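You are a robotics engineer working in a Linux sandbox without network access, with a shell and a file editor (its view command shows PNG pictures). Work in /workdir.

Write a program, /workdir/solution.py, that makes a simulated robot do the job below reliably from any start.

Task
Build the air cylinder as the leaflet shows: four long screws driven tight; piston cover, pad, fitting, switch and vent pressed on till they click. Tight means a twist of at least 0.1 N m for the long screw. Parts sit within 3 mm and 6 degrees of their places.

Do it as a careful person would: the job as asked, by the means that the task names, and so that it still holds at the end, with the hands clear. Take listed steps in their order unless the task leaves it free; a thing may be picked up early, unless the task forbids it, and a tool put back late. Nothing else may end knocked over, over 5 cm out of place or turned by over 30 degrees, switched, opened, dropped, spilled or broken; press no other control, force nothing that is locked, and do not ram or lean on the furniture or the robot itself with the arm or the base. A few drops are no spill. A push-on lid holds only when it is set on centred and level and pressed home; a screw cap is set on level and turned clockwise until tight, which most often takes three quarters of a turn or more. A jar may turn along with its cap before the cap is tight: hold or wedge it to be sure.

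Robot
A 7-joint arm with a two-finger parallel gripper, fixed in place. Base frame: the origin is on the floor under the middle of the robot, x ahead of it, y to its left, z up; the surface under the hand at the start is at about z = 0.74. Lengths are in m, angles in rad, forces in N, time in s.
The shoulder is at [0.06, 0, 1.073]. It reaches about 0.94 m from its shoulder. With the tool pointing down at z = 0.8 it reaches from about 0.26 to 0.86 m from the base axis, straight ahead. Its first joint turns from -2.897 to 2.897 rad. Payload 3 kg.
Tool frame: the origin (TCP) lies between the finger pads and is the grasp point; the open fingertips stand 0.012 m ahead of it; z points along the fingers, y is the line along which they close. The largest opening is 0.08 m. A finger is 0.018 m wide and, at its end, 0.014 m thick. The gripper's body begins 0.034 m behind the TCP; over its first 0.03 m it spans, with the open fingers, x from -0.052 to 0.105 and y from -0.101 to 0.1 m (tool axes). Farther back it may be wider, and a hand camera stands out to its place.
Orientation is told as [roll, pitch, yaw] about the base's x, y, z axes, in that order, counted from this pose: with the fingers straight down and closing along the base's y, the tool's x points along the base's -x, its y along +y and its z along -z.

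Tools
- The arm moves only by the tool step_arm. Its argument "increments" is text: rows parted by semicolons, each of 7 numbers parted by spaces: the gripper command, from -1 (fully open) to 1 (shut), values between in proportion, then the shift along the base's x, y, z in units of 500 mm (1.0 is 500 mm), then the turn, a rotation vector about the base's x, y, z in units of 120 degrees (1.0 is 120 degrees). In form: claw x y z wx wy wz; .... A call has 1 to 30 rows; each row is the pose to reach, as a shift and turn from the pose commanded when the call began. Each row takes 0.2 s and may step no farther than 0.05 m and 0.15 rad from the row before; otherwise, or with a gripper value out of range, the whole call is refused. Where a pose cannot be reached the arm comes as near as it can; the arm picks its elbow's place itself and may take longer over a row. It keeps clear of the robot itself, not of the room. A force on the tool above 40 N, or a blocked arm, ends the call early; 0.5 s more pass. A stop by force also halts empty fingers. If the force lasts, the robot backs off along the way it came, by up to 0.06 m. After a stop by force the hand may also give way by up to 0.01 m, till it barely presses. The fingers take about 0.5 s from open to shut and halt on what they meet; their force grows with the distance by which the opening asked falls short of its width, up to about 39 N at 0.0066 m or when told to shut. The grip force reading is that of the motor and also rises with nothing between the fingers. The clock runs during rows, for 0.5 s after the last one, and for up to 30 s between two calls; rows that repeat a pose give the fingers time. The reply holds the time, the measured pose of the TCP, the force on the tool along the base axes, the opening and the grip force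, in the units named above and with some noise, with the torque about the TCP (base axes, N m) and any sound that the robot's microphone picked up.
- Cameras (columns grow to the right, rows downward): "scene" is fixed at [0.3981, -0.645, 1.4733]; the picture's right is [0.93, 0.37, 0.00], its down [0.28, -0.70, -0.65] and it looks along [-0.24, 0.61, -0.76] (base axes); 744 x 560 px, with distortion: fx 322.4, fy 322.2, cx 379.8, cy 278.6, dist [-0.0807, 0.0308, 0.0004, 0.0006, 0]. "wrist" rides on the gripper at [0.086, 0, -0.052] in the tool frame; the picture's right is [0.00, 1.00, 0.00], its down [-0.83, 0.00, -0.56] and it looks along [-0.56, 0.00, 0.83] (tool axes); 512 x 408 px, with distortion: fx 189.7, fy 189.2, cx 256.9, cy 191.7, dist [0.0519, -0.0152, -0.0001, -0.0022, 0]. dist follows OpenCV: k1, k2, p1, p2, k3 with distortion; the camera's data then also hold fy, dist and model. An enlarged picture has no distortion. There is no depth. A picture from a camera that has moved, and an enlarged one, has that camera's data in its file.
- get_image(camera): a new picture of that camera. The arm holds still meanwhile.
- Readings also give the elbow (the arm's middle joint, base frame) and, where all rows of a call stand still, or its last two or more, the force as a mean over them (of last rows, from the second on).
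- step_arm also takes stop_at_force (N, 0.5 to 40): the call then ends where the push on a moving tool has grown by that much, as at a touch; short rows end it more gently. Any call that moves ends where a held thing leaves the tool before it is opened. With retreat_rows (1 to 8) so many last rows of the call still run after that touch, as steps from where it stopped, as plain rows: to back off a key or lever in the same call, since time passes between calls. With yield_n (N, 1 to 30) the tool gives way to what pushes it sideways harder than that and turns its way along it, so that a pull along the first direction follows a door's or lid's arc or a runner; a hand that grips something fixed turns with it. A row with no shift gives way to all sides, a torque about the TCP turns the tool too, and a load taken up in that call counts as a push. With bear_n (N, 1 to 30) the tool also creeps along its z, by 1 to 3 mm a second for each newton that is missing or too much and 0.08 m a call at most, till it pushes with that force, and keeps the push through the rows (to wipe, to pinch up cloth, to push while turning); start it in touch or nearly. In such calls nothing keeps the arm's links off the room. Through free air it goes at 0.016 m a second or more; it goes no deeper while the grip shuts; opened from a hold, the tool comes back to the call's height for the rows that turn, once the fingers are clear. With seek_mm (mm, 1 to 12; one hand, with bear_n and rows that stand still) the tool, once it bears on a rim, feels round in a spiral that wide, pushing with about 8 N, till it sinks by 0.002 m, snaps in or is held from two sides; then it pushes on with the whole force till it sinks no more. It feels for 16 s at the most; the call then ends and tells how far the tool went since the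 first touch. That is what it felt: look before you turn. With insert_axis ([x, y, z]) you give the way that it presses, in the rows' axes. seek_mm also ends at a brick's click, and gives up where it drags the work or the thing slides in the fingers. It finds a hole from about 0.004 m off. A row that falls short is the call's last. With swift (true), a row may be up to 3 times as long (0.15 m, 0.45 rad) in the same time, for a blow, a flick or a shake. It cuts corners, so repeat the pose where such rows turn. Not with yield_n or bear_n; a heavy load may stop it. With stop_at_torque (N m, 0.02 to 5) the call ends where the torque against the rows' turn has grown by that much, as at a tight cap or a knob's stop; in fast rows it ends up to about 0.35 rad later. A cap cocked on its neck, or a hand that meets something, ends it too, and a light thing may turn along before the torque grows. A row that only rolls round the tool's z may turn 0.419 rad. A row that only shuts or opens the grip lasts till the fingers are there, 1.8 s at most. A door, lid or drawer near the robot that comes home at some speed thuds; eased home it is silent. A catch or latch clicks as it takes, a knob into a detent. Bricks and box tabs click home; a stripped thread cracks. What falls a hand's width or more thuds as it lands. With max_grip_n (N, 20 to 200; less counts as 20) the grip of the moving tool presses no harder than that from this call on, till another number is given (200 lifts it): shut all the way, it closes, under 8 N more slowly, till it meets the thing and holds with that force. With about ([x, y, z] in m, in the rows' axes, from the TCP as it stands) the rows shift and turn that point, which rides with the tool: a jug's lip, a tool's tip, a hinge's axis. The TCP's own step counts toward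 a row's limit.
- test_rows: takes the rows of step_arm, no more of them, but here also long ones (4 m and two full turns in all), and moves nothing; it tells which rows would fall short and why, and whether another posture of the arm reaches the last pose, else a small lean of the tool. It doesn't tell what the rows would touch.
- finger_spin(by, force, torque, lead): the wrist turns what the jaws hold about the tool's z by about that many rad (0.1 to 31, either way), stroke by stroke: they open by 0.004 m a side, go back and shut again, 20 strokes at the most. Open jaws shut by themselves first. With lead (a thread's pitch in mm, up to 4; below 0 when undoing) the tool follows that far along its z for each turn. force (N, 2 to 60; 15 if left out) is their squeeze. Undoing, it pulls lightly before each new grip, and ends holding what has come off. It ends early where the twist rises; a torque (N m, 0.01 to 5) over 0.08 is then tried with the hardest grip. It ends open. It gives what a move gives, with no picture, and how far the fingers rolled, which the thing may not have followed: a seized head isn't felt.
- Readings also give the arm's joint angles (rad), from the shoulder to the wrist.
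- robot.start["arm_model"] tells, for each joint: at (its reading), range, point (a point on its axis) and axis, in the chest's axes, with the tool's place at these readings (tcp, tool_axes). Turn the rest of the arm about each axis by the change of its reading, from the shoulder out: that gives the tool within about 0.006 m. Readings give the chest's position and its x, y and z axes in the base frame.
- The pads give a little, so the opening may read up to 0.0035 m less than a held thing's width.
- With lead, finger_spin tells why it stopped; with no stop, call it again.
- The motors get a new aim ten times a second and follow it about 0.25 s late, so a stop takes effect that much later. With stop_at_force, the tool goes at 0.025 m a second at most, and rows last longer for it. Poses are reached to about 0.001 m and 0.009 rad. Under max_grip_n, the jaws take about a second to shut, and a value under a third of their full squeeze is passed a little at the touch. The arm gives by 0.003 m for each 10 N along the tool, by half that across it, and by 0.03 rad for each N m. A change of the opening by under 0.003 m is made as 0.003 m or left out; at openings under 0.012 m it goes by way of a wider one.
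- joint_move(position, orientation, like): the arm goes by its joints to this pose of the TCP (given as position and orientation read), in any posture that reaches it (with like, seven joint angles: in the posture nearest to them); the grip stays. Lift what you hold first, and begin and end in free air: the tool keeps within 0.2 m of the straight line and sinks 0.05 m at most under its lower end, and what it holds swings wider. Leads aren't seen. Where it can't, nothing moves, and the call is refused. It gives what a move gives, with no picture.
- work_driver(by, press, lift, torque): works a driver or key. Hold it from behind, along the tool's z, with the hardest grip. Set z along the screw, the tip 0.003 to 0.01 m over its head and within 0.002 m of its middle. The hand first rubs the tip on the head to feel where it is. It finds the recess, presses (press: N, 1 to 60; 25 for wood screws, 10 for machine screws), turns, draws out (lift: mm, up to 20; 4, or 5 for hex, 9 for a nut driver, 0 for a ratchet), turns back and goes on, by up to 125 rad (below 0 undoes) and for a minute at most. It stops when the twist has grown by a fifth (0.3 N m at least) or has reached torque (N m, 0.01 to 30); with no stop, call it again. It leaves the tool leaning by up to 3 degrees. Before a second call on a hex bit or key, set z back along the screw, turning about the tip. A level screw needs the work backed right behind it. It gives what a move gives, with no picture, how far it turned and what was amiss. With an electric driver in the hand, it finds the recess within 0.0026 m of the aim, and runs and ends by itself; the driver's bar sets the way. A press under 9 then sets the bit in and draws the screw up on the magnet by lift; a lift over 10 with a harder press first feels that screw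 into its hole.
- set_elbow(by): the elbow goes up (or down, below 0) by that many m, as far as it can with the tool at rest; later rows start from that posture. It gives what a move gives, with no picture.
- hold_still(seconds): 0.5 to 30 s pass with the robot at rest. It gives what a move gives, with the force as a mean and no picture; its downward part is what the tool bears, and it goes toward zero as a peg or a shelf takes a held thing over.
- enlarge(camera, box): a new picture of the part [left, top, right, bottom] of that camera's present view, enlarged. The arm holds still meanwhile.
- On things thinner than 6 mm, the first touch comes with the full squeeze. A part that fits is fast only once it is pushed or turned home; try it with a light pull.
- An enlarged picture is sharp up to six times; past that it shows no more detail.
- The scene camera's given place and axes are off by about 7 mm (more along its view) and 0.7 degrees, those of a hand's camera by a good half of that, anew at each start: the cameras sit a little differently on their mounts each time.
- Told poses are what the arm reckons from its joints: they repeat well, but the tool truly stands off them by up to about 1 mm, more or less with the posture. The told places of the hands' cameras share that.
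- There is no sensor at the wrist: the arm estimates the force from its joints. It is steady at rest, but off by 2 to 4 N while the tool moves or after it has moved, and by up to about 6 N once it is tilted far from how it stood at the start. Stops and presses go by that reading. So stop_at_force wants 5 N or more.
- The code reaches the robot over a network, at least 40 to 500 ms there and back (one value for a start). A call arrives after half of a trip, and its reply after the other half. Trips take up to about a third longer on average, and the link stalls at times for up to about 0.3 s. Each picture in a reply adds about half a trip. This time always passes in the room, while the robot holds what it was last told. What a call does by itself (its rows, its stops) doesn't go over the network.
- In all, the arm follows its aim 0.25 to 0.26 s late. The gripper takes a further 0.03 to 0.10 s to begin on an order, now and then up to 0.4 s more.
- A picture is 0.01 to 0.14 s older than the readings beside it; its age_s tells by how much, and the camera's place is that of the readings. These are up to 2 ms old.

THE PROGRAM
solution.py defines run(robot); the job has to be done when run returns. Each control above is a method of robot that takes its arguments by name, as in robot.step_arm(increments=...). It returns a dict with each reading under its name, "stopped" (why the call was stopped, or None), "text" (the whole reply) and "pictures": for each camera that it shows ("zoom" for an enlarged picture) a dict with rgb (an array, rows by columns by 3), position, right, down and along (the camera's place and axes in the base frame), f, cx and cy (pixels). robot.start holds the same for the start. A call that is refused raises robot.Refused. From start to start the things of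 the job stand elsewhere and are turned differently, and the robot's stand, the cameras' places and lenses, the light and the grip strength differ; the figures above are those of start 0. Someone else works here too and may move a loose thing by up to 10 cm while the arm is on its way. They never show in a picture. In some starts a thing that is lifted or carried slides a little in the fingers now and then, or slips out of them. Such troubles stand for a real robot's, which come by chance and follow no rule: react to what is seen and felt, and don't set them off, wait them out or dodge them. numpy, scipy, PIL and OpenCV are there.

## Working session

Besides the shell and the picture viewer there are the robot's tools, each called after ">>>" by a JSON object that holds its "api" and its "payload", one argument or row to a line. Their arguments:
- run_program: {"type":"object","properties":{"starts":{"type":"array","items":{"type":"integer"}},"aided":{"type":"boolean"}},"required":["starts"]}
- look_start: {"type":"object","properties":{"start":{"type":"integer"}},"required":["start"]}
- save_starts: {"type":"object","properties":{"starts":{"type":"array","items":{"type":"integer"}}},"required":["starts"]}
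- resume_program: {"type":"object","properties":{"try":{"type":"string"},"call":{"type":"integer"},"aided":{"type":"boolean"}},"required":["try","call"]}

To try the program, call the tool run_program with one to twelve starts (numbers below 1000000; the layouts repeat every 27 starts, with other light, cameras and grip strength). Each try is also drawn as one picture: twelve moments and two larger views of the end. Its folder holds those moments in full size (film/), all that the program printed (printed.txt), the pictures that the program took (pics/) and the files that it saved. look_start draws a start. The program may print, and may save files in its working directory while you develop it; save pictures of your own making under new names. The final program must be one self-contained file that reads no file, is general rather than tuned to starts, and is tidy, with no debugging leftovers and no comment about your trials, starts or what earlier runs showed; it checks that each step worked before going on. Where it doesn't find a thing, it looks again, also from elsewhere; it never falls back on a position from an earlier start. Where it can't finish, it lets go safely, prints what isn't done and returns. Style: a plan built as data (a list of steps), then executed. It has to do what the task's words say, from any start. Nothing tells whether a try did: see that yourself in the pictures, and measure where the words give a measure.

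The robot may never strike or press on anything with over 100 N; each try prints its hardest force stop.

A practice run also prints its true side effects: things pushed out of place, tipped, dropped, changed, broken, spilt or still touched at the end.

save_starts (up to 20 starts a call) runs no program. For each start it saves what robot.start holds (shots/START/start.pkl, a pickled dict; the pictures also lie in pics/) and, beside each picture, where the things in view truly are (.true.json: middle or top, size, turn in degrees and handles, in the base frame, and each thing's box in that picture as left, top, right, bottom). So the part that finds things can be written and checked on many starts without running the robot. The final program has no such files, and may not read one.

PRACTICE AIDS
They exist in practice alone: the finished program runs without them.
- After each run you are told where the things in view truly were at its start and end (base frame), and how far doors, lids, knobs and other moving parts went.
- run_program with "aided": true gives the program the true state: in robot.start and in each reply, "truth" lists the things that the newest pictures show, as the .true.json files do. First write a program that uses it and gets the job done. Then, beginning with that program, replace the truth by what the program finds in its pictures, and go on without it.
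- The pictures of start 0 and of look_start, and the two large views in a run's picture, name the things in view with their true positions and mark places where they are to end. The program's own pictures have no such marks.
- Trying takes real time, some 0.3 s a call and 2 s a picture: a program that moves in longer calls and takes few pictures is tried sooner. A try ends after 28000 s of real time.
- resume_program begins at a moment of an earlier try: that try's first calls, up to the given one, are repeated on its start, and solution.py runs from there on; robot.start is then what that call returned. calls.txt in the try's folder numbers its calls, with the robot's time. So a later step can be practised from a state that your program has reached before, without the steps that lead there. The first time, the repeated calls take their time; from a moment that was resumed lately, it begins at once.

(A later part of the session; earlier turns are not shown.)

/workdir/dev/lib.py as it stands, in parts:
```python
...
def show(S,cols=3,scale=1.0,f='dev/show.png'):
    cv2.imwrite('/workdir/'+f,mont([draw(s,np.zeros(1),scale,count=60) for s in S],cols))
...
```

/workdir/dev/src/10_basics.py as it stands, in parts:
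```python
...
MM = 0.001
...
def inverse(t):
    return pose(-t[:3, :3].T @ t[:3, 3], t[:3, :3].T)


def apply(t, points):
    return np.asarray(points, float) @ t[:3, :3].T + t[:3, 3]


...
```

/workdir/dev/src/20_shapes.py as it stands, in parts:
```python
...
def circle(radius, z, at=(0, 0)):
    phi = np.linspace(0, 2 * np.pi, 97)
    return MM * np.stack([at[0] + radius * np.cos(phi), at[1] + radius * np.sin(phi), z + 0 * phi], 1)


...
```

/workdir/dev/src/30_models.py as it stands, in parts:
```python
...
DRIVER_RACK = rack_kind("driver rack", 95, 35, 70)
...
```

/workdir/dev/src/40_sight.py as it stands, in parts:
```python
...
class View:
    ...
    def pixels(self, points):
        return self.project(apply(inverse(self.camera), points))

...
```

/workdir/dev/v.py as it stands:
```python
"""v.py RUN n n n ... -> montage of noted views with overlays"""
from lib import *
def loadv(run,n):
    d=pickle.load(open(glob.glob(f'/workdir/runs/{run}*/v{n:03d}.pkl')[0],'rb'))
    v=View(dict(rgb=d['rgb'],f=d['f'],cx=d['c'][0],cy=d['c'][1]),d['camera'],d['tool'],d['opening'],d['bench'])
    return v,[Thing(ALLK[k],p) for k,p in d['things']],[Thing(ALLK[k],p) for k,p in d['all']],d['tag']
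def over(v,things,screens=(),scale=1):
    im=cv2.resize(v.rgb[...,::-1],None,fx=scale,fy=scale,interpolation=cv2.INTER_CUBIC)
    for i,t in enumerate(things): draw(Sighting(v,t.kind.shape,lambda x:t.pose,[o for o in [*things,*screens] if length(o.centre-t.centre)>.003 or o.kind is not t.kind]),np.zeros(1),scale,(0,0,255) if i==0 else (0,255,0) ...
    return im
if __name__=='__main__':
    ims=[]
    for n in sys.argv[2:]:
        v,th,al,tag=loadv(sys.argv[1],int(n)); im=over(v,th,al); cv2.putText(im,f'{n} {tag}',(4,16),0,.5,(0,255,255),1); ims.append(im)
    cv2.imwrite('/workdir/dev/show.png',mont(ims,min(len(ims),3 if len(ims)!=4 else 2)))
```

```bash
cd /workdir; ls runs | tail -12; cat runs/018_start13/log.txt | cut -c1-190 | head -150
```

```text
017_start17
017_start20
017_start22
017_start24
017_start26
018_start13
019_start13
020_start13
021_start13
022_start13
023_start13
024_start13
  28.3 found: fixture, switch rack, switch, cap holder, leaflet, leaflet, screw rack, long screw, long screw, long screw, long screw, gasket holder, gasket, driver rack, electric driver, han
  28.3 == STATE 0 call 22: put the gasket in its place
  28.3 plan gasket cost=[0.76 1.62] fall=3.50 tilt=[0.02 0.00]
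  59.4   confirm gasket score=0.63 shift=[0.38 0.23 -0.01]
  59.4   confirm seal score=0.47 shift=[-0.10 0.73 0.01]
  61.2    step_arm: stopped=None joints allow a turn about the tool's z of=[2.094, -5.236]
  61.2 take gasket score=0.51 shift=[0.30 0.28 -0.74] tilt=0.35 #1
  62.3    step_arm: stopped=None joints allow a turn about the tool's z of=[2.094, -5.236]
  63.9    step_arm: stopped=None joints allow a turn about the tool's z of=[2.094, -5.236]
  65.5    step_arm: stopped=None mean force=[0.23, 0.5, 2.53] joints allow a turn about the tool's z of=[2.094, -5.236]
  65.5 grip short=-0.35 opening=48.40 width=50.00
  66.9    step_arm: stopped=None joints allow a turn about the tool's z of=[2.094, -5.236]
  66.9 lifted opening=48.40 force=[0.00 0.60 2.00]
  68.2    step_arm: stopped=None joints allow a turn about the tool's z of=[1.222, -5.236]
  72.3    step_arm: stopped=None joints allow a turn about the tool's z of=[3.316, -3.665]
  73.2    step_arm: stopped=None joints allow a turn about the tool's z of=[3.316, -3.665]
  73.2 aim support=0.44 x=[-0.18 -0.29 -0.52 0.35 -0.31 0.01] shift=[0.01 0.20 0.53] borne=0.49 #2
  73.2 error error=[0.03 0.37 -17.14] lean=0.67
  74.3    step_arm: stopped=None joints allow a turn about the tool's z of=[3.316, -3.665]
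  74.3 aim support=0.40 x=[0.11 -0.25 -0.41 0.67 -0.92 0.01] shift=[0.28 0.09 0.43] borne=0.48 #3
  74.3 error error=[-0.66 -0.33 -17.63] lean=1.07
  75.4    step_arm: stopped=None joints allow a turn about the tool's z of=[3.316, -3.665]
  75.4 aim support=0.45 x=[-0.09 0.25 0.39 -0.55 0.90 -0.01] shift=[0.18 0.32 0.54] borne=0.48 #4
  75.4 error error=[0.92 0.61 -15.93] lean=1.30
  76.6    step_arm: stopped=None joints allow a turn about the tool's z of=[3.316, -3.665]
  78.3    step_arm: stopped=stopped in row 5: the force on the tool changed by as much as was asked; the commanded pose now lies on the row's line, as far along as the tool got joints allow 
  78.3 lowered short=3.33 fall=3.50 force=[1.00 1.40 2.40]
  79.3    step_arm: stopped=None mean force=[0.95, 1.33, 2.29] joints allow a turn about the tool's z of=[3.316, -3.665]
  80.6    step_arm: stopped=None joints allow a turn about the tool's z of=[3.316, -3.665]
  80.6 check gasket score=0.40 at=[-0.03 0.45 33.95] lean=0.18 #5
  80.6 == STATE 1 call 44: put the fitting in its place
  80.6 plan fitting cost=[3.33 1.60] fall=5.56 tilt=[-20.83 70.00]
  82.6    step_arm: stopped=None joints allow a turn about the tool's z of=[2.793, -3.142]
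  85.8   confirm piston cover score=0.53 shift=[-0.46 -0.61 -0.01]
  85.8   confirm fitting score=0.24 shift=[-0.52 -0.22 -0.02]
  87.5    step_arm: stopped=None joints allow a turn about the tool's z of=[1.571, -5.411]
  87.5 take fitting score=0.20 shift=[-0.59 -0.45 0.21] tilt=0.19 #6
  88.8    step_arm: stopped=None joints allow a turn about the tool's z of=[1.571, -5.411]
  90.4    step_arm: stopped=None joints allow a turn about the tool's z of=[1.571, -5.411]
  91.4    step_arm: stopped=None mean force=[-1.51, -0.83, 3.16] joints allow a turn about the tool's z of=[1.571, -5.411]
  91.4 grip short=0.19 opening=13.50 width=15.00
  92.8    step_arm: stopped=None joints allow a turn about the tool's z of=[1.571, -5.411]
  92.8 lifted opening=13.50 force=[-1.60 0.90 1.50]
  94.3    step_arm: stopped=None joints allow a turn about the tool's z of=[1.571, -5.061]
 100.9    step_arm: stopped=None joints allow a turn about the tool's z of=[3.316, -4.538]
 101.7    step_arm: stopped=None joints allow a turn about the tool's z of=[3.316, -4.538]
 101.7 aim support=0.50 x=[1.17 -0.39 -1.08 0.04 1.48 -0.14] shift=[-0.89 0.51 -0.00] borne=0.52 #7
 101.7 error error=[-0.63 -0.98 -19.78] lean=1.38
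 102.8    step_arm: stopped=None joints allow a turn about the tool's z of=[3.316, -4.538]
 102.8 aim support=0.44 x=[-0.33 -0.00 0.97 -0.06 4.87 -0.13] shift=[-0.69 0.47 -0.01] borne=0.46 #8
 102.8 error error=[-1.62 -1.73 -19.28] lean=4.81
 103.9    step_arm: stopped=None joints allow a turn about the tool's z of=[3.142, -4.712]
 103.9 aim support=0.47 x=[-0.14 0.00 0.10 -0.02 0.12 -0.04] shift=[-0.89 0.68 0.33] borne=0.43 #9
 103.9 error error=[-0.31 0.12 -18.05] lean=0.27
 105.1    step_arm: stopped=None joints allow a turn about the tool's z of=[3.142, -4.712]
 106.7    step_arm: stopped=None joints allow a turn about the tool's z of=[3.142, -4.712]
 106.7 lowered short=-0.57 fall=5.56 force=[0.50 1.80 6.90]
 107.7    step_arm: stopped=None mean force=[-1.27, 1.3, 7.52] joints allow a turn about the tool's z of=[3.142, -4.712]
 109.0    step_arm: stopped=None joints allow a turn about the tool's z of=[2.967, -4.887]
 109.0 check fitting score=0.27 at=[52.20 0.05 23.72] lean=0.91 #10
 109.0 == STATE 2 call 68: press the fitting home
 109.0 press plan cost=0.00 tilt=0.00
 110.5    step_arm: stopped=None joints allow a turn about the tool's z of=[1.571, -4.189]
 115.6    step_arm: stopped=None joints allow a turn about the tool's z of=[2.618, -4.363]
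 115.6 press aim score=0.25 shift=[0.27 0.01 0.09] #11
 116.9    step_arm: stopped=None joints allow a turn about the tool's z of=[2.618, -4.363]
 118.0    step_arm: stopped=None joints allow a turn about the tool's z of=[2.618, -4.363]
 118.0 pressing dz=2.01 force=[-0.80 1.00 1.40] stopped=None text=ow a turn about the tool's z of: [2.618, -4.363]
chest position: [0.0002, 0.0, 1.0729]
chest axes: [[1.0, 0.0, 0.0], [0.0, 1.0, 0.0], [0.0, 0.0, 1.0]]
 119.0    step_arm: stopped=None joints allow a turn about the tool's z of=[2.618, -4.363]
 119.0 pressing dz=-0.29 force=[-0.90 0.90 5.10] stopped=None text=rn about the tool's z of: [2.618, -4.363]
chest position: [0.0001, 0.0, 1.0729]
chest axes: [[1.0, 0.0, 0.0001], [0.0, 1.0, 0.0], [-0.0001, 0.0, 1.0]]
 120.0    step_arm: stopped=None joints allow a turn about the tool's z of=[2.618, -4.363]
 120.0 pressing dz=-0.39 force=[-2.50 0.40 11.50] stopped=None text=the tool's z of: [2.618, -4.363]
chest position: [-0.0, -0.0001, 1.0729]
chest axes: [[1.0, 0.0, 0.0002], [0.0, 1.0, 0.0001], [-0.0002, -0.0001, 1.0]]
 121.1    step_arm: stopped=None joints allow a turn about the tool's z of=[2.618, -4.363]
 121.1 pressing dz=-0.49 force=[-4.80 0.00 17.00] stopped=None text= tool's z of: [2.618, -4.363]
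chest position: [-0.0002, -0.0001, 1.0729]
chest axes: [[1.0, 0.0, 0.0004], [0.0, 1.0, 0.0001], [-0.0004, -0.0001, 1.0]]
 122.1    step_arm: stopped=None joints allow a turn about the tool's z of=[2.618, -4.363]
 122.1 pressing dz=-0.59 force=[-4.90 -0.60 23.20] stopped=None text= tool's z of: [2.618, -4.363]
chest position: [-0.0003, -0.0002, 1.0729]
chest axes: [[1.0, 0.0, 0.0005], [0.0, 1.0, 0.0002], [-0.0005, -0.0002, 1.0]]
 123.1    step_arm: stopped=None joints allow a turn about the tool's z of=[2.618, -4.363] heard=snap
 123.1 pressing dz=-1.39 force=[-11.80 -3.70 29.30] stopped=None text=f: [2.618, -4.363]
chest position: [-0.0008, -0.0003, 1.073]
chest axes: [[1.0, 0.0, 0.0007], [0.0, 1.0, 0.0003], [-0.0007, -0.0003, 1.0]]
heard: snap
 124.3    step_arm: stopped=None joints allow a turn about the tool's z of=[2.618, -4.363]
 124.3 check fitting score=0.27 at=[52.16 0.24 23.52] lean=1.20 #12
 124.3 == STATE 3 call 81: put the switch in its place
 124.3 plan switch cost=[0.00 0.00] fall=0.00 tilt=[-0.05 0.00]
 126.0    step_arm: stopped=None joints allow a turn about the tool's z of=[2.094, -3.84]
 128.7   confirm switch score=0.55 shift=[0.10 0.56 -0.01]
 128.7   confirm vent score=0.34 shift=[-0.33 0.39 0.00]
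 130.3    step_arm: stopped=None joints allow a turn about the tool's z of=[4.014, -2.967]
 130.3 take switch score=0.48 shift=[-0.21 0.58 -0.26] tilt=0.72 #13
 131.4    step_arm: stopped=None joints allow a turn about the tool's z of=[4.014, -2.967]
 133.0    step_arm: stopped=None joints allow a turn about the tool's z of=[4.014, -2.967]
 134.1    step_arm: stopped=None mean force=[0.51, 1.95, 0.49] joints allow a turn about the tool's z of=[4.014, -2.967]
 134.1 grip short=-0.16 opening=15.50 width=16.00
 135.5    step_arm: stopped=None joints allow a turn about the tool's z of=[4.014, -2.967]
 135.5 lifted opening=15.50 force=[-0.70 0.00 -0.10]
 136.9    step_arm: stopped=None joints allow a turn about the tool's z of=[3.491, -2.269]
 139.8    step_arm: stopped=None joints allow a turn about the tool's z of=[4.538, -2.443]
 140.7    step_arm: stopped=None joints allow a turn about the tool's z of=[4.538, -2.443]
 140.7 aim support=0.56 x=[-1.26 -0.40 -1.07 -0.17 1.37 -0.06] shift=[0.13 0.39 -0.11] borne=0.68 #14
 140.7 error error=[0.31 -0.45 -22.28] lean=1.32
 141.8    step_arm: stopped=None joints allow a turn about the tool's z of=[4.538, -2.443]
 141.8 aim support=0.58 x=[-0.10 -0.02 0.06 -0.05 0.12 -0.04] shift=[0.07 0.29 -0.16] borne=0.69 #15
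 141.8 error error=[-0.09 0.43 -20.87] lean=0.32
 142.9    step_arm: stopped=None joints allow a turn about the tool's z of=[4.538, -2.443]
 142.9 aim support=0.59 x=[-0.05 0.00 0.04 -0.02 0.02 -0.03] shift=[0.10 0.27 -0.11] borne=0.68 #16
 142.9 error error=[0.22 -0.36 -20.98] lean=0.36
 144.0    step_arm: stopped=None joints allow a turn about the tool's z of=[4.538, -2.443]
 146.0    step_arm: stopped=stopped in row 7: the force on the tool changed by as much as was asked; the commanded pose now lies on the row's line, as far along as the tool got joints allow 
 146.0 lowered short=8.85 fall=0.00 force=[-1.60 0.30 1.20]
 147.3    step_arm: stopped=None mean force=[-1.14, -0.1, 1.07] joints allow a turn about the tool's z of=[4.538, -2.443]
 148.6    step_arm: stopped=None joints allow a turn about the tool's z of=[4.538, -2.443]
 148.6 check switch score=0.29 at=[-49.48 0.16 21.39] lean=0.62 #17
 148.6 == STATE 4 call 104: press the switch home
 148.6 press plan cost=0.00 tilt=0.00
 149.9    step_arm: stopped=None joints allow a turn about the tool's z of=[4.014, -1.745]
 155.1    step_arm: stopped=None joints allow a turn about the tool's z of=[2.269, -4.887]
 155.1 press aim score=0.24 shift=[-0.05 -0.15 -0.12] #18
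 156.4    step_arm: stopped=None joints allow a turn about the tool's z of=[2.269, -4.887]
 157.4    step_arm: stopped=None joints allow a turn about the tool's z of=[2.269, -4.887]
 157.4 pressing dz=0.96 force=[-1.70 -0.80 1.70] stopped=None text= turn about the tool's z of: [2.269, -4.887]
chest position: [-0.0001, 0.0001, 1.0731]
chest axes: [[1.0, 0.0, 0.0], [0.0, 1.0, 0.0], [0.0, 0.0, 1.0]]
 158.5    step_arm: stopped=None joints allow a turn about the tool's z of=[2.269, -4.887]
 158.5 pressing dz=0.06 force=[-1.80 -1.20 5.50] stopped=None text=the tool's z of: [2.269, -4.887]
chest position: [-0.0002, -0.0, 1.0731]
chest axes: [[1.0, 0.0, 0.0001], [0.0, 1.0, 0.0001], [-0.0001, -0.0001, 1.0]]
 159.5    step_arm: stopped=None joints allow a turn about the tool's z of=[2.269, -4.887]
 159.5 pressing dz=-0.04 force=[-2.20 -0.50 11.20] stopped=None text=the tool's z of: [2.269, -4.887]
chest position: [-0.0003, -0.0, 1.0731]
chest axes: [[1.0, 0.0, 0.0002], [0.0, 1.0, 0.0001], [-0.0002, -0.0001, 1.0]]
 160.5    step_arm: stopped=None joints allow a turn about the tool's z of=[2.269, -4.887]
 160.5 pressing dz=-0.24 force=[-2.70 -1.40 17.20] stopped=None text= tool's z of: [2.269, -4.887]
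chest position: [-0.0004, -0.0001, 1.0731]
chest axes: [[1.0, 0.0, 0.0003], [0.0, 1.0, 0.0002], [-0.0003, -0.0002, 1.0]]
 161.5    step_arm: stopped=None joints allow a turn about the tool's z of=[2.269, -4.887] heard=snap
 161.5 pressing dz=-1.14 force=[-9.70 -3.70 23.20] stopped=None text=: [2.269, -4.887]
chest position: [-0.0008, -0.0002, 1.0729]
chest axes: [[1.0, 0.0, 0.0006], [0.0, 1.0, 0.0003], [-0.0006, -0.0003, 1.0]]
heard: snap
```

```bash
cd /workdir; export OMP_NUM_THREADS=1 OPENBLAS_NUM_THREADS=1; cd dev; ls found; cd ..; PYTHONPATH=dev python3 dev/p3.py; cat runs/019_start13/log.txt | grep -v "joints allow" | grep -v chest | cut -c1-150 | grep -v pressing | grep -v error| head -120
```

```text
0.pkl
1.pkl
10.pkl
11.pkl
12.pkl
13.pkl
14.pkl
17.pkl
2.pkl
20.pkl
22.pkl
24.pkl
26.pkl
3.pkl
4.pkl
5.pkl
6.pkl
7.pkl
8.pkl
9.pkl
true.pkl
   0.0 == STATE 7 call 159: put the magnet in its place
   0.0 plan magnet cost=[0.01 3.47] fall=102.97 tilt=[0.03 -0.00]
 217.9   confirm magnet score=0.45 shift=[0.00 -0.10 -0.04]
 217.9   confirm spring score=0.32 shift=[-1.63 1.09 -0.00]
 220.5 take magnet score=0.39 shift=[-0.09 -0.07 0.31] tilt=0.29 #1
 224.9 grip short=-0.17 opening=34.90 width=37.10
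 226.3 lifted opening=34.90 force=[0.10 1.40 -0.20]
 233.0 aim support=0.73 x=[-0.01 -0.39 -0.15 -0.08 -0.19 0.00] shift=[0.19 -0.30 0.26] borne=0.37 #2
 234.3 aim support=0.73 x=[-0.02 -0.38 -0.15 -0.07 -0.19 0.00] shift=[0.15 -0.29 0.21] borne=0.41 #3
 235.5 aim support=0.73 x=[0.00 -0.38 -0.16 -0.07 -0.17 0.00] shift=[-0.05 -0.12 0.04] borne=0.33 #4
 240.0 lowered short=-0.71 fall=102.97 force=[-1.60 0.10 0.40]
 242.4 check magnet score=0.33 at=[0.72 -0.07 57.33] lean=0.31 #5
 242.4 == STATE 8 call 181: put the seal in its place
 242.4 plan seal cost=[0.02 3.27] fall=94.97 tilt=[0.00 -0.00]
 247.7   confirm seal score=0.50 shift=[0.40 0.11 -0.02]
 249.6 take seal score=0.41 shift=[0.52 0.88 0.07] tilt=0.18 #6
 253.5 grip short=-0.68 opening=37.80 width=39.30
 254.9 lifted opening=37.80 force=[-1.60 0.50 1.10]
 262.8 aim support=0.70 x=[0.01 -0.32 -0.69 0.37 -0.39 -0.00] shift=[-0.18 0.13 -0.18] borne=0.29 #7
 264.1 aim support=0.70 x=[-0.02 -0.31 -0.65 0.39 -0.45 0.01] shift=[-0.16 0.11 -0.13] borne=0.31 #8
 267.7 lowered short=0.04 fall=94.97 force=[-0.80 -1.80 2.60]
 270.1 check seal score=0.60 at=[0.49 -0.09 65.45] lean=0.46 #9
 270.1 == STATE 9 call 200: put the piston cover in its place
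 270.1 plan piston cover cost=[0.18 2.90] fall=85.97 tilt=[0.01 -0.00]
 273.9   confirm piston cover score=0.55 shift=[-0.87 -0.77 -0.00]
 275.6 take piston cover score=0.36 shift=[-0.94 -1.20 -0.07] tilt=1.07 #10
 280.7 grip short=-0.04 opening=35.50 width=37.10
 282.1 lifted opening=35.50 force=[-0.80 -0.40 0.30]
 287.5 aim support=0.47 x=[-0.25 -0.40 -0.52 0.08 -0.50 -0.00] shift=[0.05 0.59 -0.24] borne=0.21 #11
 288.8 aim support=0.50 x=[-0.23 -0.40 -0.53 0.06 -0.54 -0.00] shift=[0.17 -0.04 0.13] borne=0.42 #12
 290.2 aim support=0.48 x=[-0.26 -0.38 -0.51 0.08 -0.54 -0.00] shift=[-0.35 0.28 -0.45] borne=0.21 #13
 294.6 lowered short=-0.17 fall=85.97 force=[0.80 0.70 2.30]
 297.4 check piston cover score=0.56 at=[0.10 -0.20 74.74] lean=0.28 #14
 297.4 == STATE 10 call 222: press the piston cover home
 297.4 press plan cost=3.65 tilt=-62.00
 304.0 press aim score=0.00 shift=[0.00 0.00 0.00] #15
 310.5    step_arm: stopped=None F=[-2.10 2.10 19.50] heard=snap
 311.7 check piston cover score=0.20 at=[0.20 0.06 73.37] lean=0.74 #16
 311.7 == STATE 11 call 232: put the spring in its place
 311.7 plan spring cost=[0.23 2.27] fall=49.97 tilt=[0.07 0.00]
 320.8   confirm bumper score=0.40 shift=[0.76 -0.37 0.01]
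 320.8   confirm spring score=0.31 shift=[5.50 0.41 0.04]
 322.6 take spring score=0.27 shift=[0.56 -0.00 -1.38] tilt=0.37 #17
 326.4 grip short=0.02 opening=25.00 width=25.00
 327.9 lifted opening=25.00 force=[-2.20 1.20 1.50]
 333.8 aim support=0.36 x=[2.10 -0.66 -1.68 0.23 0.51 0.00] shift=[0.46 -0.70 0.01] borne=0.35 #18
 335.1 aim support=0.36 x=[-0.44 -0.40 1.79 -0.07 -0.05 -0.00] shift=[0.20 -0.28 0.08] borne=0.42 #19
 336.3 aim support=0.35 x=[1.89 -0.67 -1.53 0.22 0.38 0.00] shift=[0.36 -0.37 0.09] borne=0.40 #20
 342.8 lowered short=0.38 fall=49.97 force=[-0.40 1.60 2.40]
 345.7 check spring score=0.37 at=[0.29 -0.10 83.77] lean=0.52 #21
 345.7 == STATE 12 call 256: put the bumper in its place
 345.7 plan bumper cost=[0.20 1.61] fall=29.97 tilt=[0.02 -0.00]
 348.9   confirm bumper score=0.39 shift=[0.60 0.18 0.01]
 350.6 take bumper score=0.29 shift=[0.23 0.38 0.44] tilt=0.85 #22
 355.1 grip short=-0.33 opening=29.00 width=30.10
 356.5 lifted opening=29.00 force=[-1.70 0.40 2.30]
 362.2 aim support=0.46 x=[1.33 -0.42 -0.99 0.20 -1.67 -0.01] shift=[0.01 -0.46 0.02] borne=0.34 #23
 363.4 aim support=0.47 x=[1.34 -0.43 -0.99 0.20 -1.65 -0.01] shift=[0.05 -0.38 0.05] borne=0.44 #24
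 367.7 lowered short=-0.55 fall=29.97 force=[-1.50 0.90 2.10]
 370.2 check bumper score=0.35 at=[0.29 -0.26 122.86] lean=0.10 #25
 370.2 == STATE 13 call 275: put the barrel in its place
 370.2 plan barrel cost=[0.03 1.46] fall=24.40 tilt=[9.85 10.00]
 374.6   confirm barrel score=0.51 shift=[-0.14 0.59 -0.04]
 376.1 take barrel score=0.54 shift=[-0.11 0.65 -0.54] tilt=0.28 #26
 382.0 grip short=-0.14 opening=46.80 width=48.00
 383.4 lifted opening=46.80 force=[-0.90 0.70 -2.00]
 389.5 aim support=0.67 x=[1.04 -0.35 -0.04 -0.05 -0.02 -0.01] shift=[0.56 -0.21 -0.10] borne=0.50 #27
 390.9 aim support=0.67 x=[1.02 -0.33 -0.03 -0.06 -0.02 -0.01] shift=[0.62 0.08 -0.10] borne=0.49 #28
 392.2 aim support=0.68 x=[1.00 -0.34 -0.03 -0.06 -0.04 -0.01] shift=[0.54 -0.23 -0.06] borne=0.50 #29
 395.4 aim support=0.67 x=[1.04 -0.34 -0.05 0.03 0.12 0.01] shift=[0.18 0.14 -0.39] borne=0.56 #30
 396.8 aim support=0.68 x=[1.07 -0.33 -0.06 0.03 0.14 0.01] shift=[0.31 0.53 -0.29] borne=0.58 #31
 399.8 lowered short=0.01 fall=24.40 force=[-1.30 0.40 1.50]
 403.2 check barrel score=0.47 at=[0.42 -0.22 37.21] lean=0.06 #32
 403.2 == STATE 14 call 300: put the front cap in its place
 403.2 plan front cap cost=[2.14 0.70] fall=2.02 tilt=[-20.24 -20.00]
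 413.1   confirm front cap score=0.39 shift=[-0.23 0.11 -0.04]
 414.9 take front cap score=0.38 shift=[-0.41 -0.25 0.21] tilt=0.51 #33
 419.3 grip short=0.41 opening=57.80 width=57.60
 420.7 lifted opening=57.80 force=[-1.10 0.40 -1.10]
 431.3 aim support=0.58 x=[-0.75 -0.16 -0.03 0.04 0.10 -0.13] shift=[0.53 0.37 0.30] borne=0.47 #34
 432.6 aim support=0.60 x=[-1.20 0.06 0.29 0.17 0.04 0.13] shift=[0.54 0.23 0.38] borne=0.48 #35
 434.0 aim support=0.59 x=[-1.11 -0.03 0.22 0.14 0.08 0.12] shift=[0.61 0.21 0.26] borne=0.46 #36
 440.3 lowered short=0.57 fall=2.02 force=[-1.50 1.60 2.50]
 443.0 check front cap score=0.53 at=[0.46 -0.10 137.58] lean=0.51 #37
 443.0 == STATE 15 call 326: put the long screw in its place
 443.0 plan long screw cost=[0.00 1.20] fall=17.86 tilt=[-0.17 0.00]
 447.9   confirm long screw score=0.47 shift=[0.50 0.29 0.00]
 447.9   confirm long screw score=0.30 shift=[0.54 0.15 0.00]
 447.9   confirm long screw score=0.33 shift=[0.54 0.17 0.01]
 447.9   confirm long screw score=0.46 shift=[0.55 0.41 0.01]
 447.9   confirm wiper score=0.41 shift=[1.15 -0.35 0.02]
 447.9   confirm pad score=0.38 shift=[0.66 -0.05 0.01]
 447.9   confirm bush score=0.41 shift=[0.32 0.63 0.01]
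 449.3 take long screw score=0.35 shift=[0.41 0.24 -0.05] tilt=0.14 #38
 453.1 grip short=0.30 opening=4.00 width=6.00
 454.6 lifted opening=4.00 force=[0.10 -0.90 0.20]
 459.6 aim support=0.57 x=[0.46 -0.28 0.52 -0.04 0.12 0.00] shift=[0.37 -0.33 -0.27] borne=0.56 #39
 461.0 aim support=0.60 x=[0.47 -0.26 0.53 -0.00 0.11 -0.00] shift=[0.28 -0.27 -0.29] borne=0.57 #40
 462.3 aim support=0.59 x=[0.49 -0.27 0.51 -0.01 0.16 0.00] shift=[0.36 -0.37 -0.19] borne=0.55 #41
 472.4 lowered short=-0.38 fall=17.86 force=[-0.20 -0.20 0.70]
 475.9 check long screw score=0.62 at=[-20.66 -20.85 32.81] lean=0.40 #42
 475.9 == STATE 16 call 349: put the long screw in its place
 475.9 plan long screw cost=[0.01 1.19] fall=17.80 tilt=[-0.07 0.00]
 481.2   confirm long screw score=0.56 shift=[0.01 0.59 -0.01]
 481.2   confirm long screw score=0.35 shift=[0.04 0.47 -0.01]
 481.2   confirm wiper score=0.32 shift=[0.75 -0.15 0.01]
 481.2   confirm bush score=0.40 shift=[0.15 1.05 0.01]
 483.1 take long screw score=0.61 shift=[0.07 0.35 -0.25] tilt=0.19 #43
 486.9 grip short=-0.23 opening=4.00 width=6.00
 488.4 lifted opening=4.00 force=[-1.00 -0.10 0.30]
 494.3 aim support=0.61 x=[-0.20 -0.31 -0.23 0.02 0.21 -0.00] shift=[-0.05 0.03 -0.22] borne=0.51 #44
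 495.7 aim support=0.61 x=[-0.19 -0.33 -0.23 0.02 0.24 -0.00] shift=[0.19 0.15 -0.08] borne=0.53 #45
 497.0 aim support=0.60 x=[-0.20 -0.33 -0.22 0.02 0.28 -0.00] shift=[-0.10 0.05 -0.27] borne=0.52 #46
 507.2 lowered short=0.33 fall=17.80 force=[-2.00 0.70 2.00]
 510.5 check long screw score=0.36 at=[-21.19 21.39 32.51] lean=0.34 #47
 510.5 == STATE 17 call 372: put the long screw in its place
 510.5 plan long screw cost=[0.60 1.19] fall=17.57 tilt=[-0.22 0.00]
 514.0   confirm long screw score=0.39 shift=[0.10 -0.25 -0.00]
 514.0   confirm long screw score=0.42 shift=[-0.12 0.08 -0.01]
 514.0   confirm wiper score=0.39 shift=[0.16 -0.29 0.00]Traceback (most recent call last):
  File "/workdir/dev/p3.py", line 1, in <module>
    from p2 import *
  File "/workdir/dev/p2.py", line 1, in <module>
    from lib import *
  File "/workdir/dev/lib.py", line 2, in <module>
    for f in sorted(glob.glob('/workdir/dev/src/*.py')): exec(compile(open(f).read(),f,'exec'))
                                                         ~~~~^^^^^^^^^^^^^^^^^^^^^^^^^^^^^^^^^^
  File "/workdir/dev/src/10_basics.py", line 11, in <module>
    import cv2
ModuleNotFoundError: No module named 'cv2'
```

View /workdir/dev/show.png

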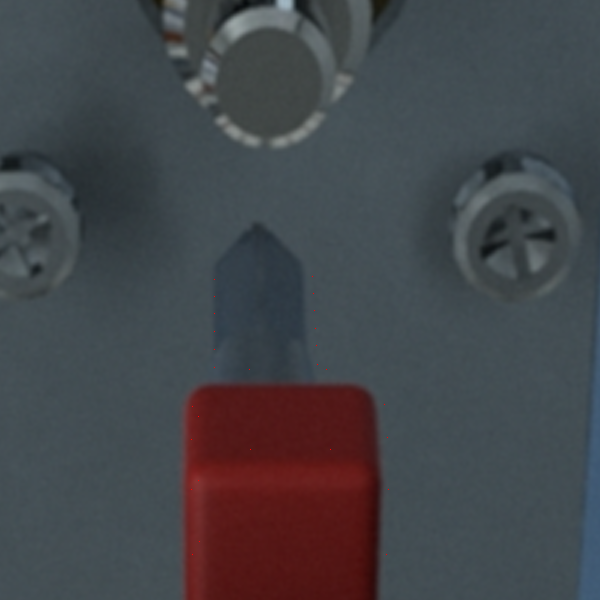

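```bash
cd /workdir; export OMP_NUM_THREADS=1 OPENBLAS_NUM_THREADS=1; python3 dev/p3.py
```

```text
(no output)
```

View /workdir/dev/show.png

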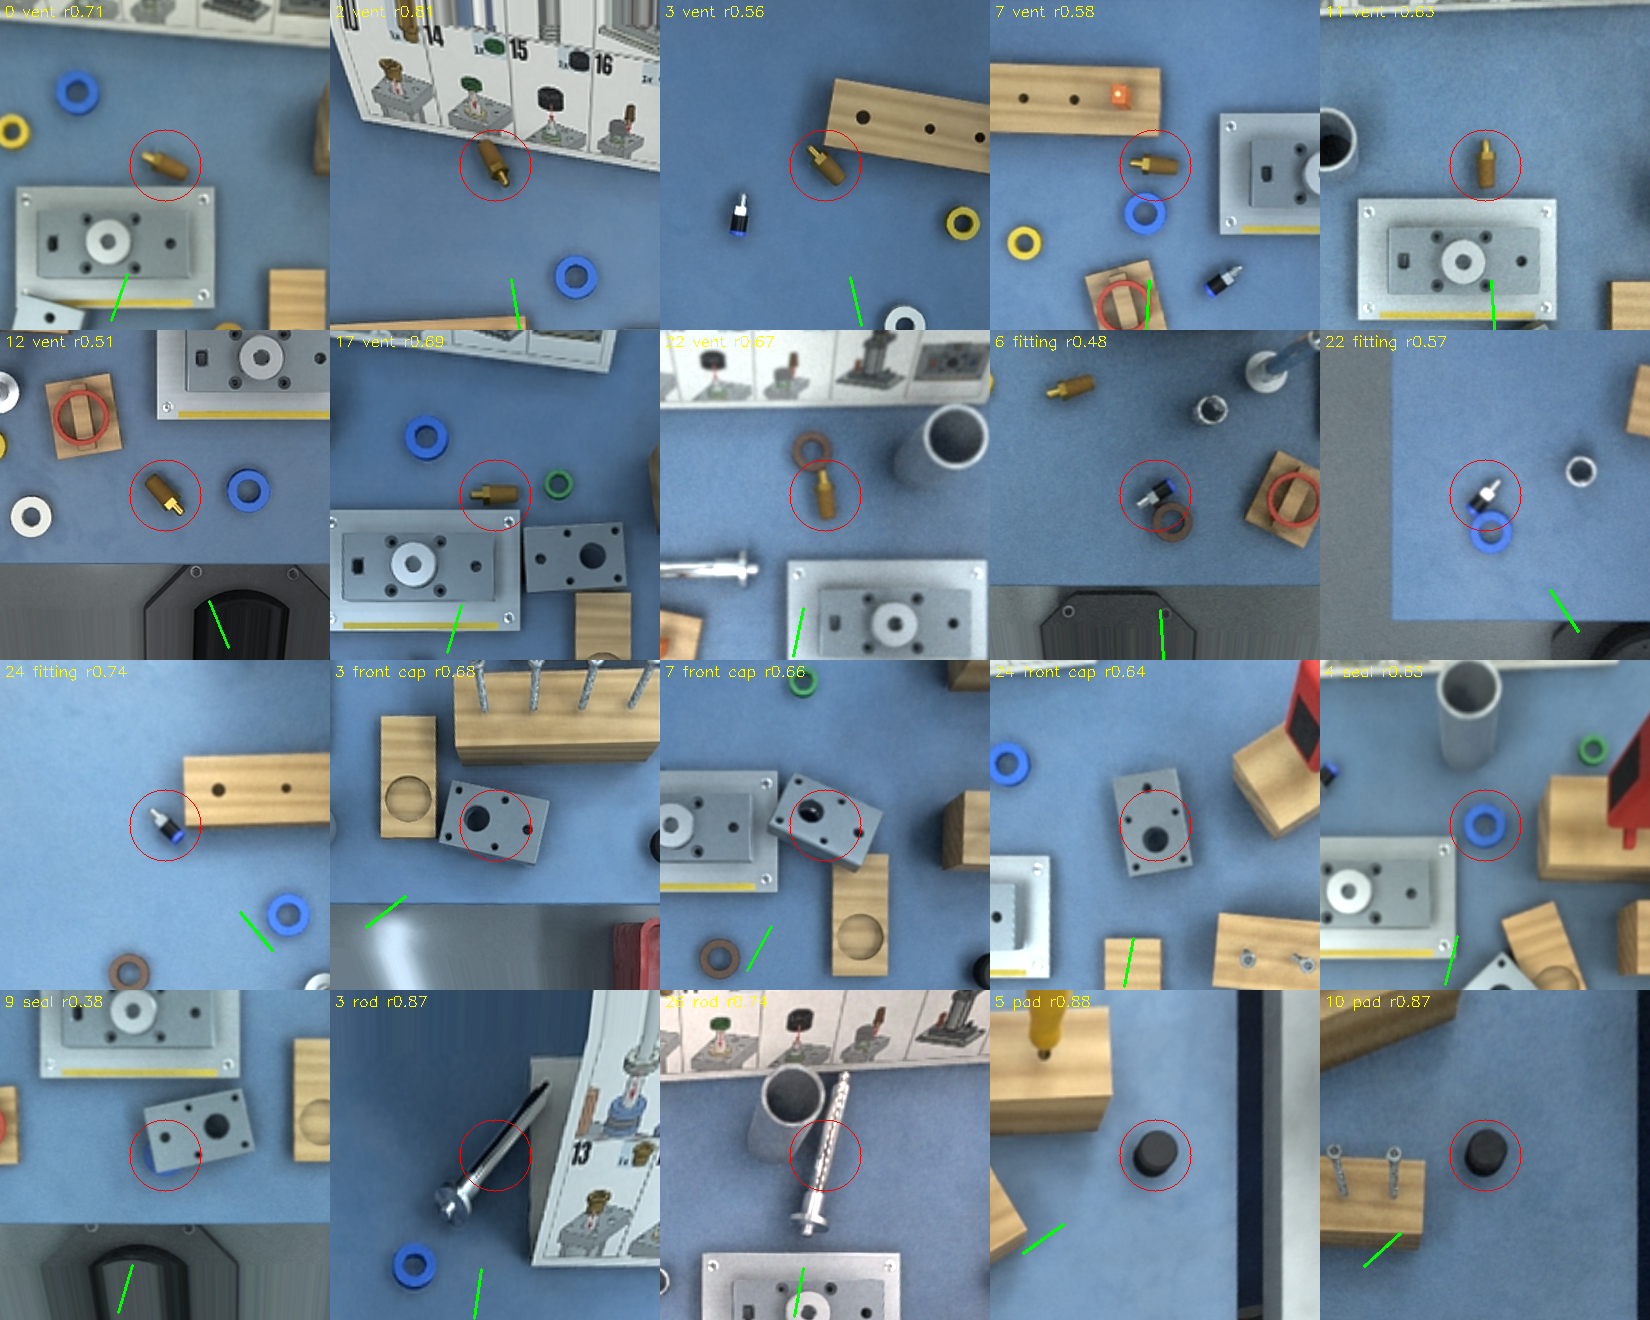

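```bash
cd /workdir; export OMP_NUM_THREADS=1 OPENBLAS_NUM_THREADS=1; cat runs/023_start13/log.txt | grep -v "joints allow" | grep -v chest | cut -c1-170 | grep -v pressing | head -70; ls runs/02[0-4]_start13 | head -60 | tr '\n' ' '
```

```text
   0.0 == STATE 19 call 418: drive the long screws tight
   0.0 plan cost=[0.05 0.00]
 581.4   confirm electric driver score=0.18 shift=[0.39 0.19 0.01]
 581.4   confirm bush score=0.32 shift=[-0.16 0.03 -0.00]
 582.6 take electric driver score=0.17 shift=[0.51 0.10 0.47] tilt=0.15 #1
 587.0 grip short=-0.14 opening=41.90 width=42.00
 588.5 lifted opening=41.90 force=[-0.60 0.30 -1.90]
 592.8 tip  #2
 594.6 aim support=0.47 x=[0.11 -0.25 -0.14 -0.19 0.02 0.03] shift=[-0.42 0.10 -0.16] borne=0.50 #3
 594.6 error error=[-0.74 1.68 -6.02]
 596.1 aim support=0.50 x=[0.04 -0.28 -0.14 -0.21 -0.08 0.04] shift=[-0.18 0.03 -0.03] borne=0.50 #4
 596.1 error error=[-0.45 -1.17 -0.83]
 597.5 aim support=0.49 x=[0.17 -0.24 -0.17 -0.20 -0.08 0.04] shift=[-0.12 0.05 -0.02] borne=0.49 #5
 597.5 error error=[0.82 -0.51 0.27]
 627.2    work_driver: stopped=the twist has grown F=[-2.60 1.30 -2.90] heard=click turned=0.0
heard: click
turned: 0.0
stopped: the twist has grown
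 628.4 check long screw score=0.57 at=[-20.73 -19.96 31.18] lean=1.09 #6
 630.3 aim support=0.45 x=[1.13 -0.17 -0.38 -0.09 1.00 -0.01] shift=[0.16 0.46 0.17] borne=0.41 #7
 630.3 error error=[3.09 3.78 -5.01]
 631.8 aim support=0.45 x=[1.02 -0.16 -0.45 -0.10 1.11 -0.01] shift=[-0.23 0.55 0.04] borne=0.43 #8
 631.8 error error=[0.10 0.75 -0.37]
 663.7    work_driver: stopped=the twist has grown F=[0.30 0.50 -4.30] heard=click turned=0.0
heard: click
turned: 0.0
stopped: the twist has grown
 664.9 check long screw score=0.27 at=[-21.11 22.19 31.02] lean=1.07 #9
 666.8 aim support=0.42 x=[1.24 -0.18 -0.45 0.02 1.23 -0.02] shift=[-0.72 0.38 -0.06] borne=0.50 #10
 666.8 error error=[-0.08 1.17 -6.05]
 668.3 aim support=0.45 x=[1.33 -0.25 -0.50 -0.13 1.33 0.02] shift=[-0.36 0.40 0.06] borne=0.46 #11
 668.3 error error=[1.03 -0.94 0.95]
 669.7 aim support=0.40 x=[1.24 -0.18 -0.49 -0.01 1.32 0.01] shift=[-0.39 0.20 -0.02] borne=0.50 #12
 669.7 error error=[-0.94 0.32 -0.14]
 702.7    work_driver: stopped=the twist has grown F=[-1.10 1.10 -3.20] heard=click turned=0.0
heard: click
turned: 0.0
stopped: the twist has grown
 704.0 check long screw score=0.45 at=[20.79 -19.60 30.12] lean=1.27 #13
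 705.9 aim support=0.38 x=[1.27 -0.18 -0.34 -0.02 1.17 0.01] shift=[-0.63 0.62 0.04] borne=0.48 #14
 705.9 error error=[-0.95 -0.42 -5.57]
 707.4 aim support=0.40 x=[1.37 -0.25 -0.47 -0.12 1.28 0.00] shift=[-0.42 0.54 0.06] borne=0.49 #15
 707.4 error error=[0.56 -0.03 0.01]
 735.3    work_driver: stopped=the twist has grown F=[-0.50 2.40 -2.70] heard=click turned=0.0
heard: click
turned: 0.0
stopped: the twist has grown
 736.5 check long screw score=0.29 at=[20.89 22.43 30.34] lean=1.30 #16
 741.9 aim support=0.37 x=[1.38 -0.22 -0.25 -0.05 0.97 0.00] shift=[0.01 0.25 0.26] borne=0.63 #17
 741.9 error error=[2.76 3.96 -71.08] lean=0.81
 743.1 aim support=0.38 x=[1.51 -0.26 -0.25 -0.13 0.99 0.00] shift=[-0.02 0.36 0.33] borne=0.65 #18
 743.1 error error=[1.34 0.03 -71.45] lean=0.32
 744.2 aim support=0.37 x=[1.33 -0.25 -0.48 -0.13 0.95 0.02] shift=[0.04 0.33 0.33] borne=0.68 #19
 744.2 error error=[-0.64 -0.03 -71.48] lean=0.42
 747.2    step_arm: stopped=stopped in row 7: the force on the tool changed by as much a F=[-1.10 0.70 1.60] 
 747.2 lowered short=63.26 fall=0.00 force=[-1.10 0.70 1.60]
 748.2    step_arm: stopped=None F=[-0.60 1.10 2.90] heard=thud
 750.1 == STATE 20 call 478: put the bush in its place
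 750.1 plan bush cost=[1.48 0.81] fall=6.15 tilt=[-0.01 0.00]
 755.1   confirm bush score=0.38 shift=[-0.36 0.17 -0.01]
 756.8 take bush score=0.28 shift=[-0.96 0.60 0.77] tilt=0.74 #20
 760.7 grip short=-0.01 opening=28.60 width=30.00
 762.1 lifted opening=28.60 force=[-1.90 1.10 0.20]
 770.8 aim support=0.47 x=[0.02 -0.28 0.14 0.45 0.42 -0.00] shift=[1.64 -0.10 -1.01] borne=0.28 #21
 770.8 error error=[0.65 -0.13 -58.91] lean=0.60
 772.3 aim support=0.48 x=[0.13 -0.30 0.06 0.45 0.50 -0.00] shift=[1.50 -0.15 -0.82] borne=0.29 #22
 772.3 error error=[0.50 -0.04 -58.71] lean=0.24
 773.8 aim support=0.48 x=[0.18 -0.30 0.03 0.48 0.58 -0.00] shift=[1.39 -0.13 -0.99] borne=0.28 #23
 773.8 error error=[-0.50 0.53 -58.48] lean=0.27
 779.3    step_arm: stopped=stopped in row 17: the force on the tool changed by as much  F=[-1.40 -0.10 3.70] 
runs/020_start13: calls.txt film film.png log.txt pics printed.txt replies.txt solution.py state00.pkl v001.pkl v002.pkl v003.pkl v004.pkl v005.pkl v006.pkl v007.pkl v008.pkl v009.pkl v010.pkl v011.pkl v012.pkl v013.pkl v014.pkl v015.pkl v016.pkl v017.pkl v018.pkl  runs/021_start13: calls.txt film film.png log.txt pics printed.txt replies.txt solution.py state19.pkl  runs/022_start13: calls.txt film film.png log.txt pics printed.txt replies.txt solution.py state19.pkl v001.pkl v002.pkl  runs/023_start13: calls.txt film film.png log.txt pics printed.txt 
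```

```bash
cd /workdir; export OMP_NUM_THREADS=1 OPENBLAS_NUM_THREADS=1; python3 dev/v.py 023 1 3 6 19 21 23
```

```text
(no output)
```

View /workdir/dev/show.png

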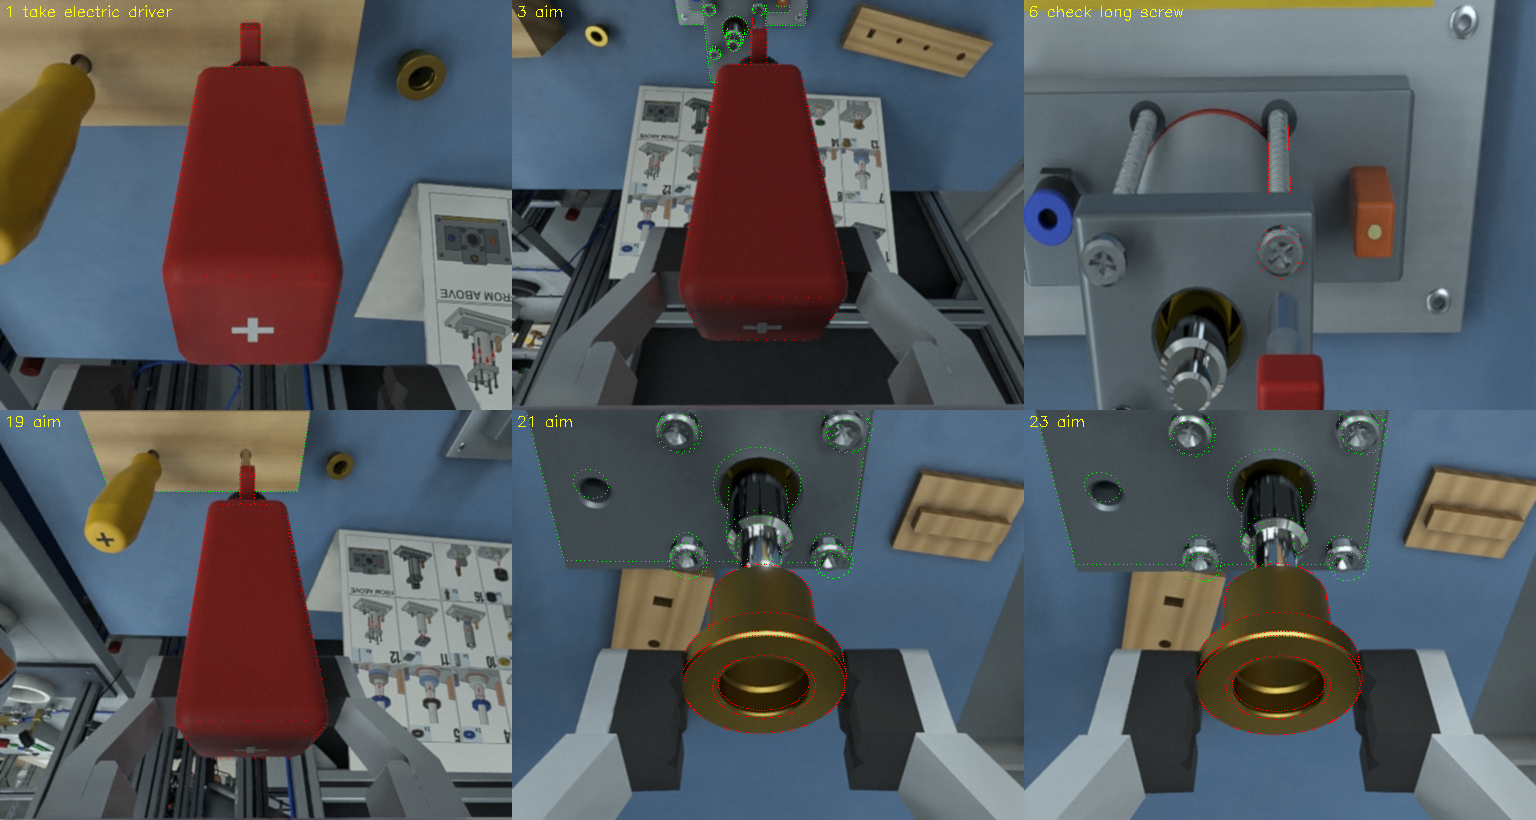

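```bash
cd /workdir; export OMP_NUM_THREADS=1 OPENBLAS_NUM_THREADS=1; cat > dev/t.py <<'E'
from v import *
ims=[]
for n in (17,19):
    v,th,al,tag=loadv('023',n); rack=[t for t in al if t.kind is DRIVER_RACK][0]
    rack=[t for t in th if t.kind is DRIVER_RACK][0]
    im=cv2.resize(v.rgb[...,::-1],None,fx=8,fy=8,interpolation=cv2.INTER_CUBIC)
    for x in (-43,43,-40,40):
        for p in (v.pixels(apply(rack.pose,circle(4,70,(x,0))))+.5)*8: cv2.circle(im,tuple(p.astype(int)),1,(0,255,0) if abs(x)==43 else (255,0,0),-1)
    tip=apply(th[0].pose,[0,0,.008]); print(apply(inverse(rack.pose),tip)/MM)
    cv2.circle(im,tuple(((v.pixels(tip)+.5)*8).astype(int)),3,(0,255,255),-1)
    ims.append(im[150:650,1000:2300])
v,th,al,tag=loadv('023',1); rack=[t for t in al if t.kind is DRIVER_RACK][0]; print(inverse(rack.pose)@th[0].pose)
cv2.imwrite('dev/show.png',np.vstack(ims))
E
python3 dev/t.py; grep -h -A12 -i "driver" shots/13/*wrist*.true.json | head -60 | tr -d '\n ' | cut -c1-900
```

```text
[41.7795  4.3049 79.5507]
[41.8933 -0.8016 79.9351]
[[-1.     -0.0007  0.0005  0.0426]
 [ 0.0007 -1.     -0.0025 -0.0001]
 [ 0.0005 -0.0025  1.      0.0005]
 [ 0.      0.      0.      1.    ]]grep: shots/13/*wrist*.true.json: No such file or directory
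```

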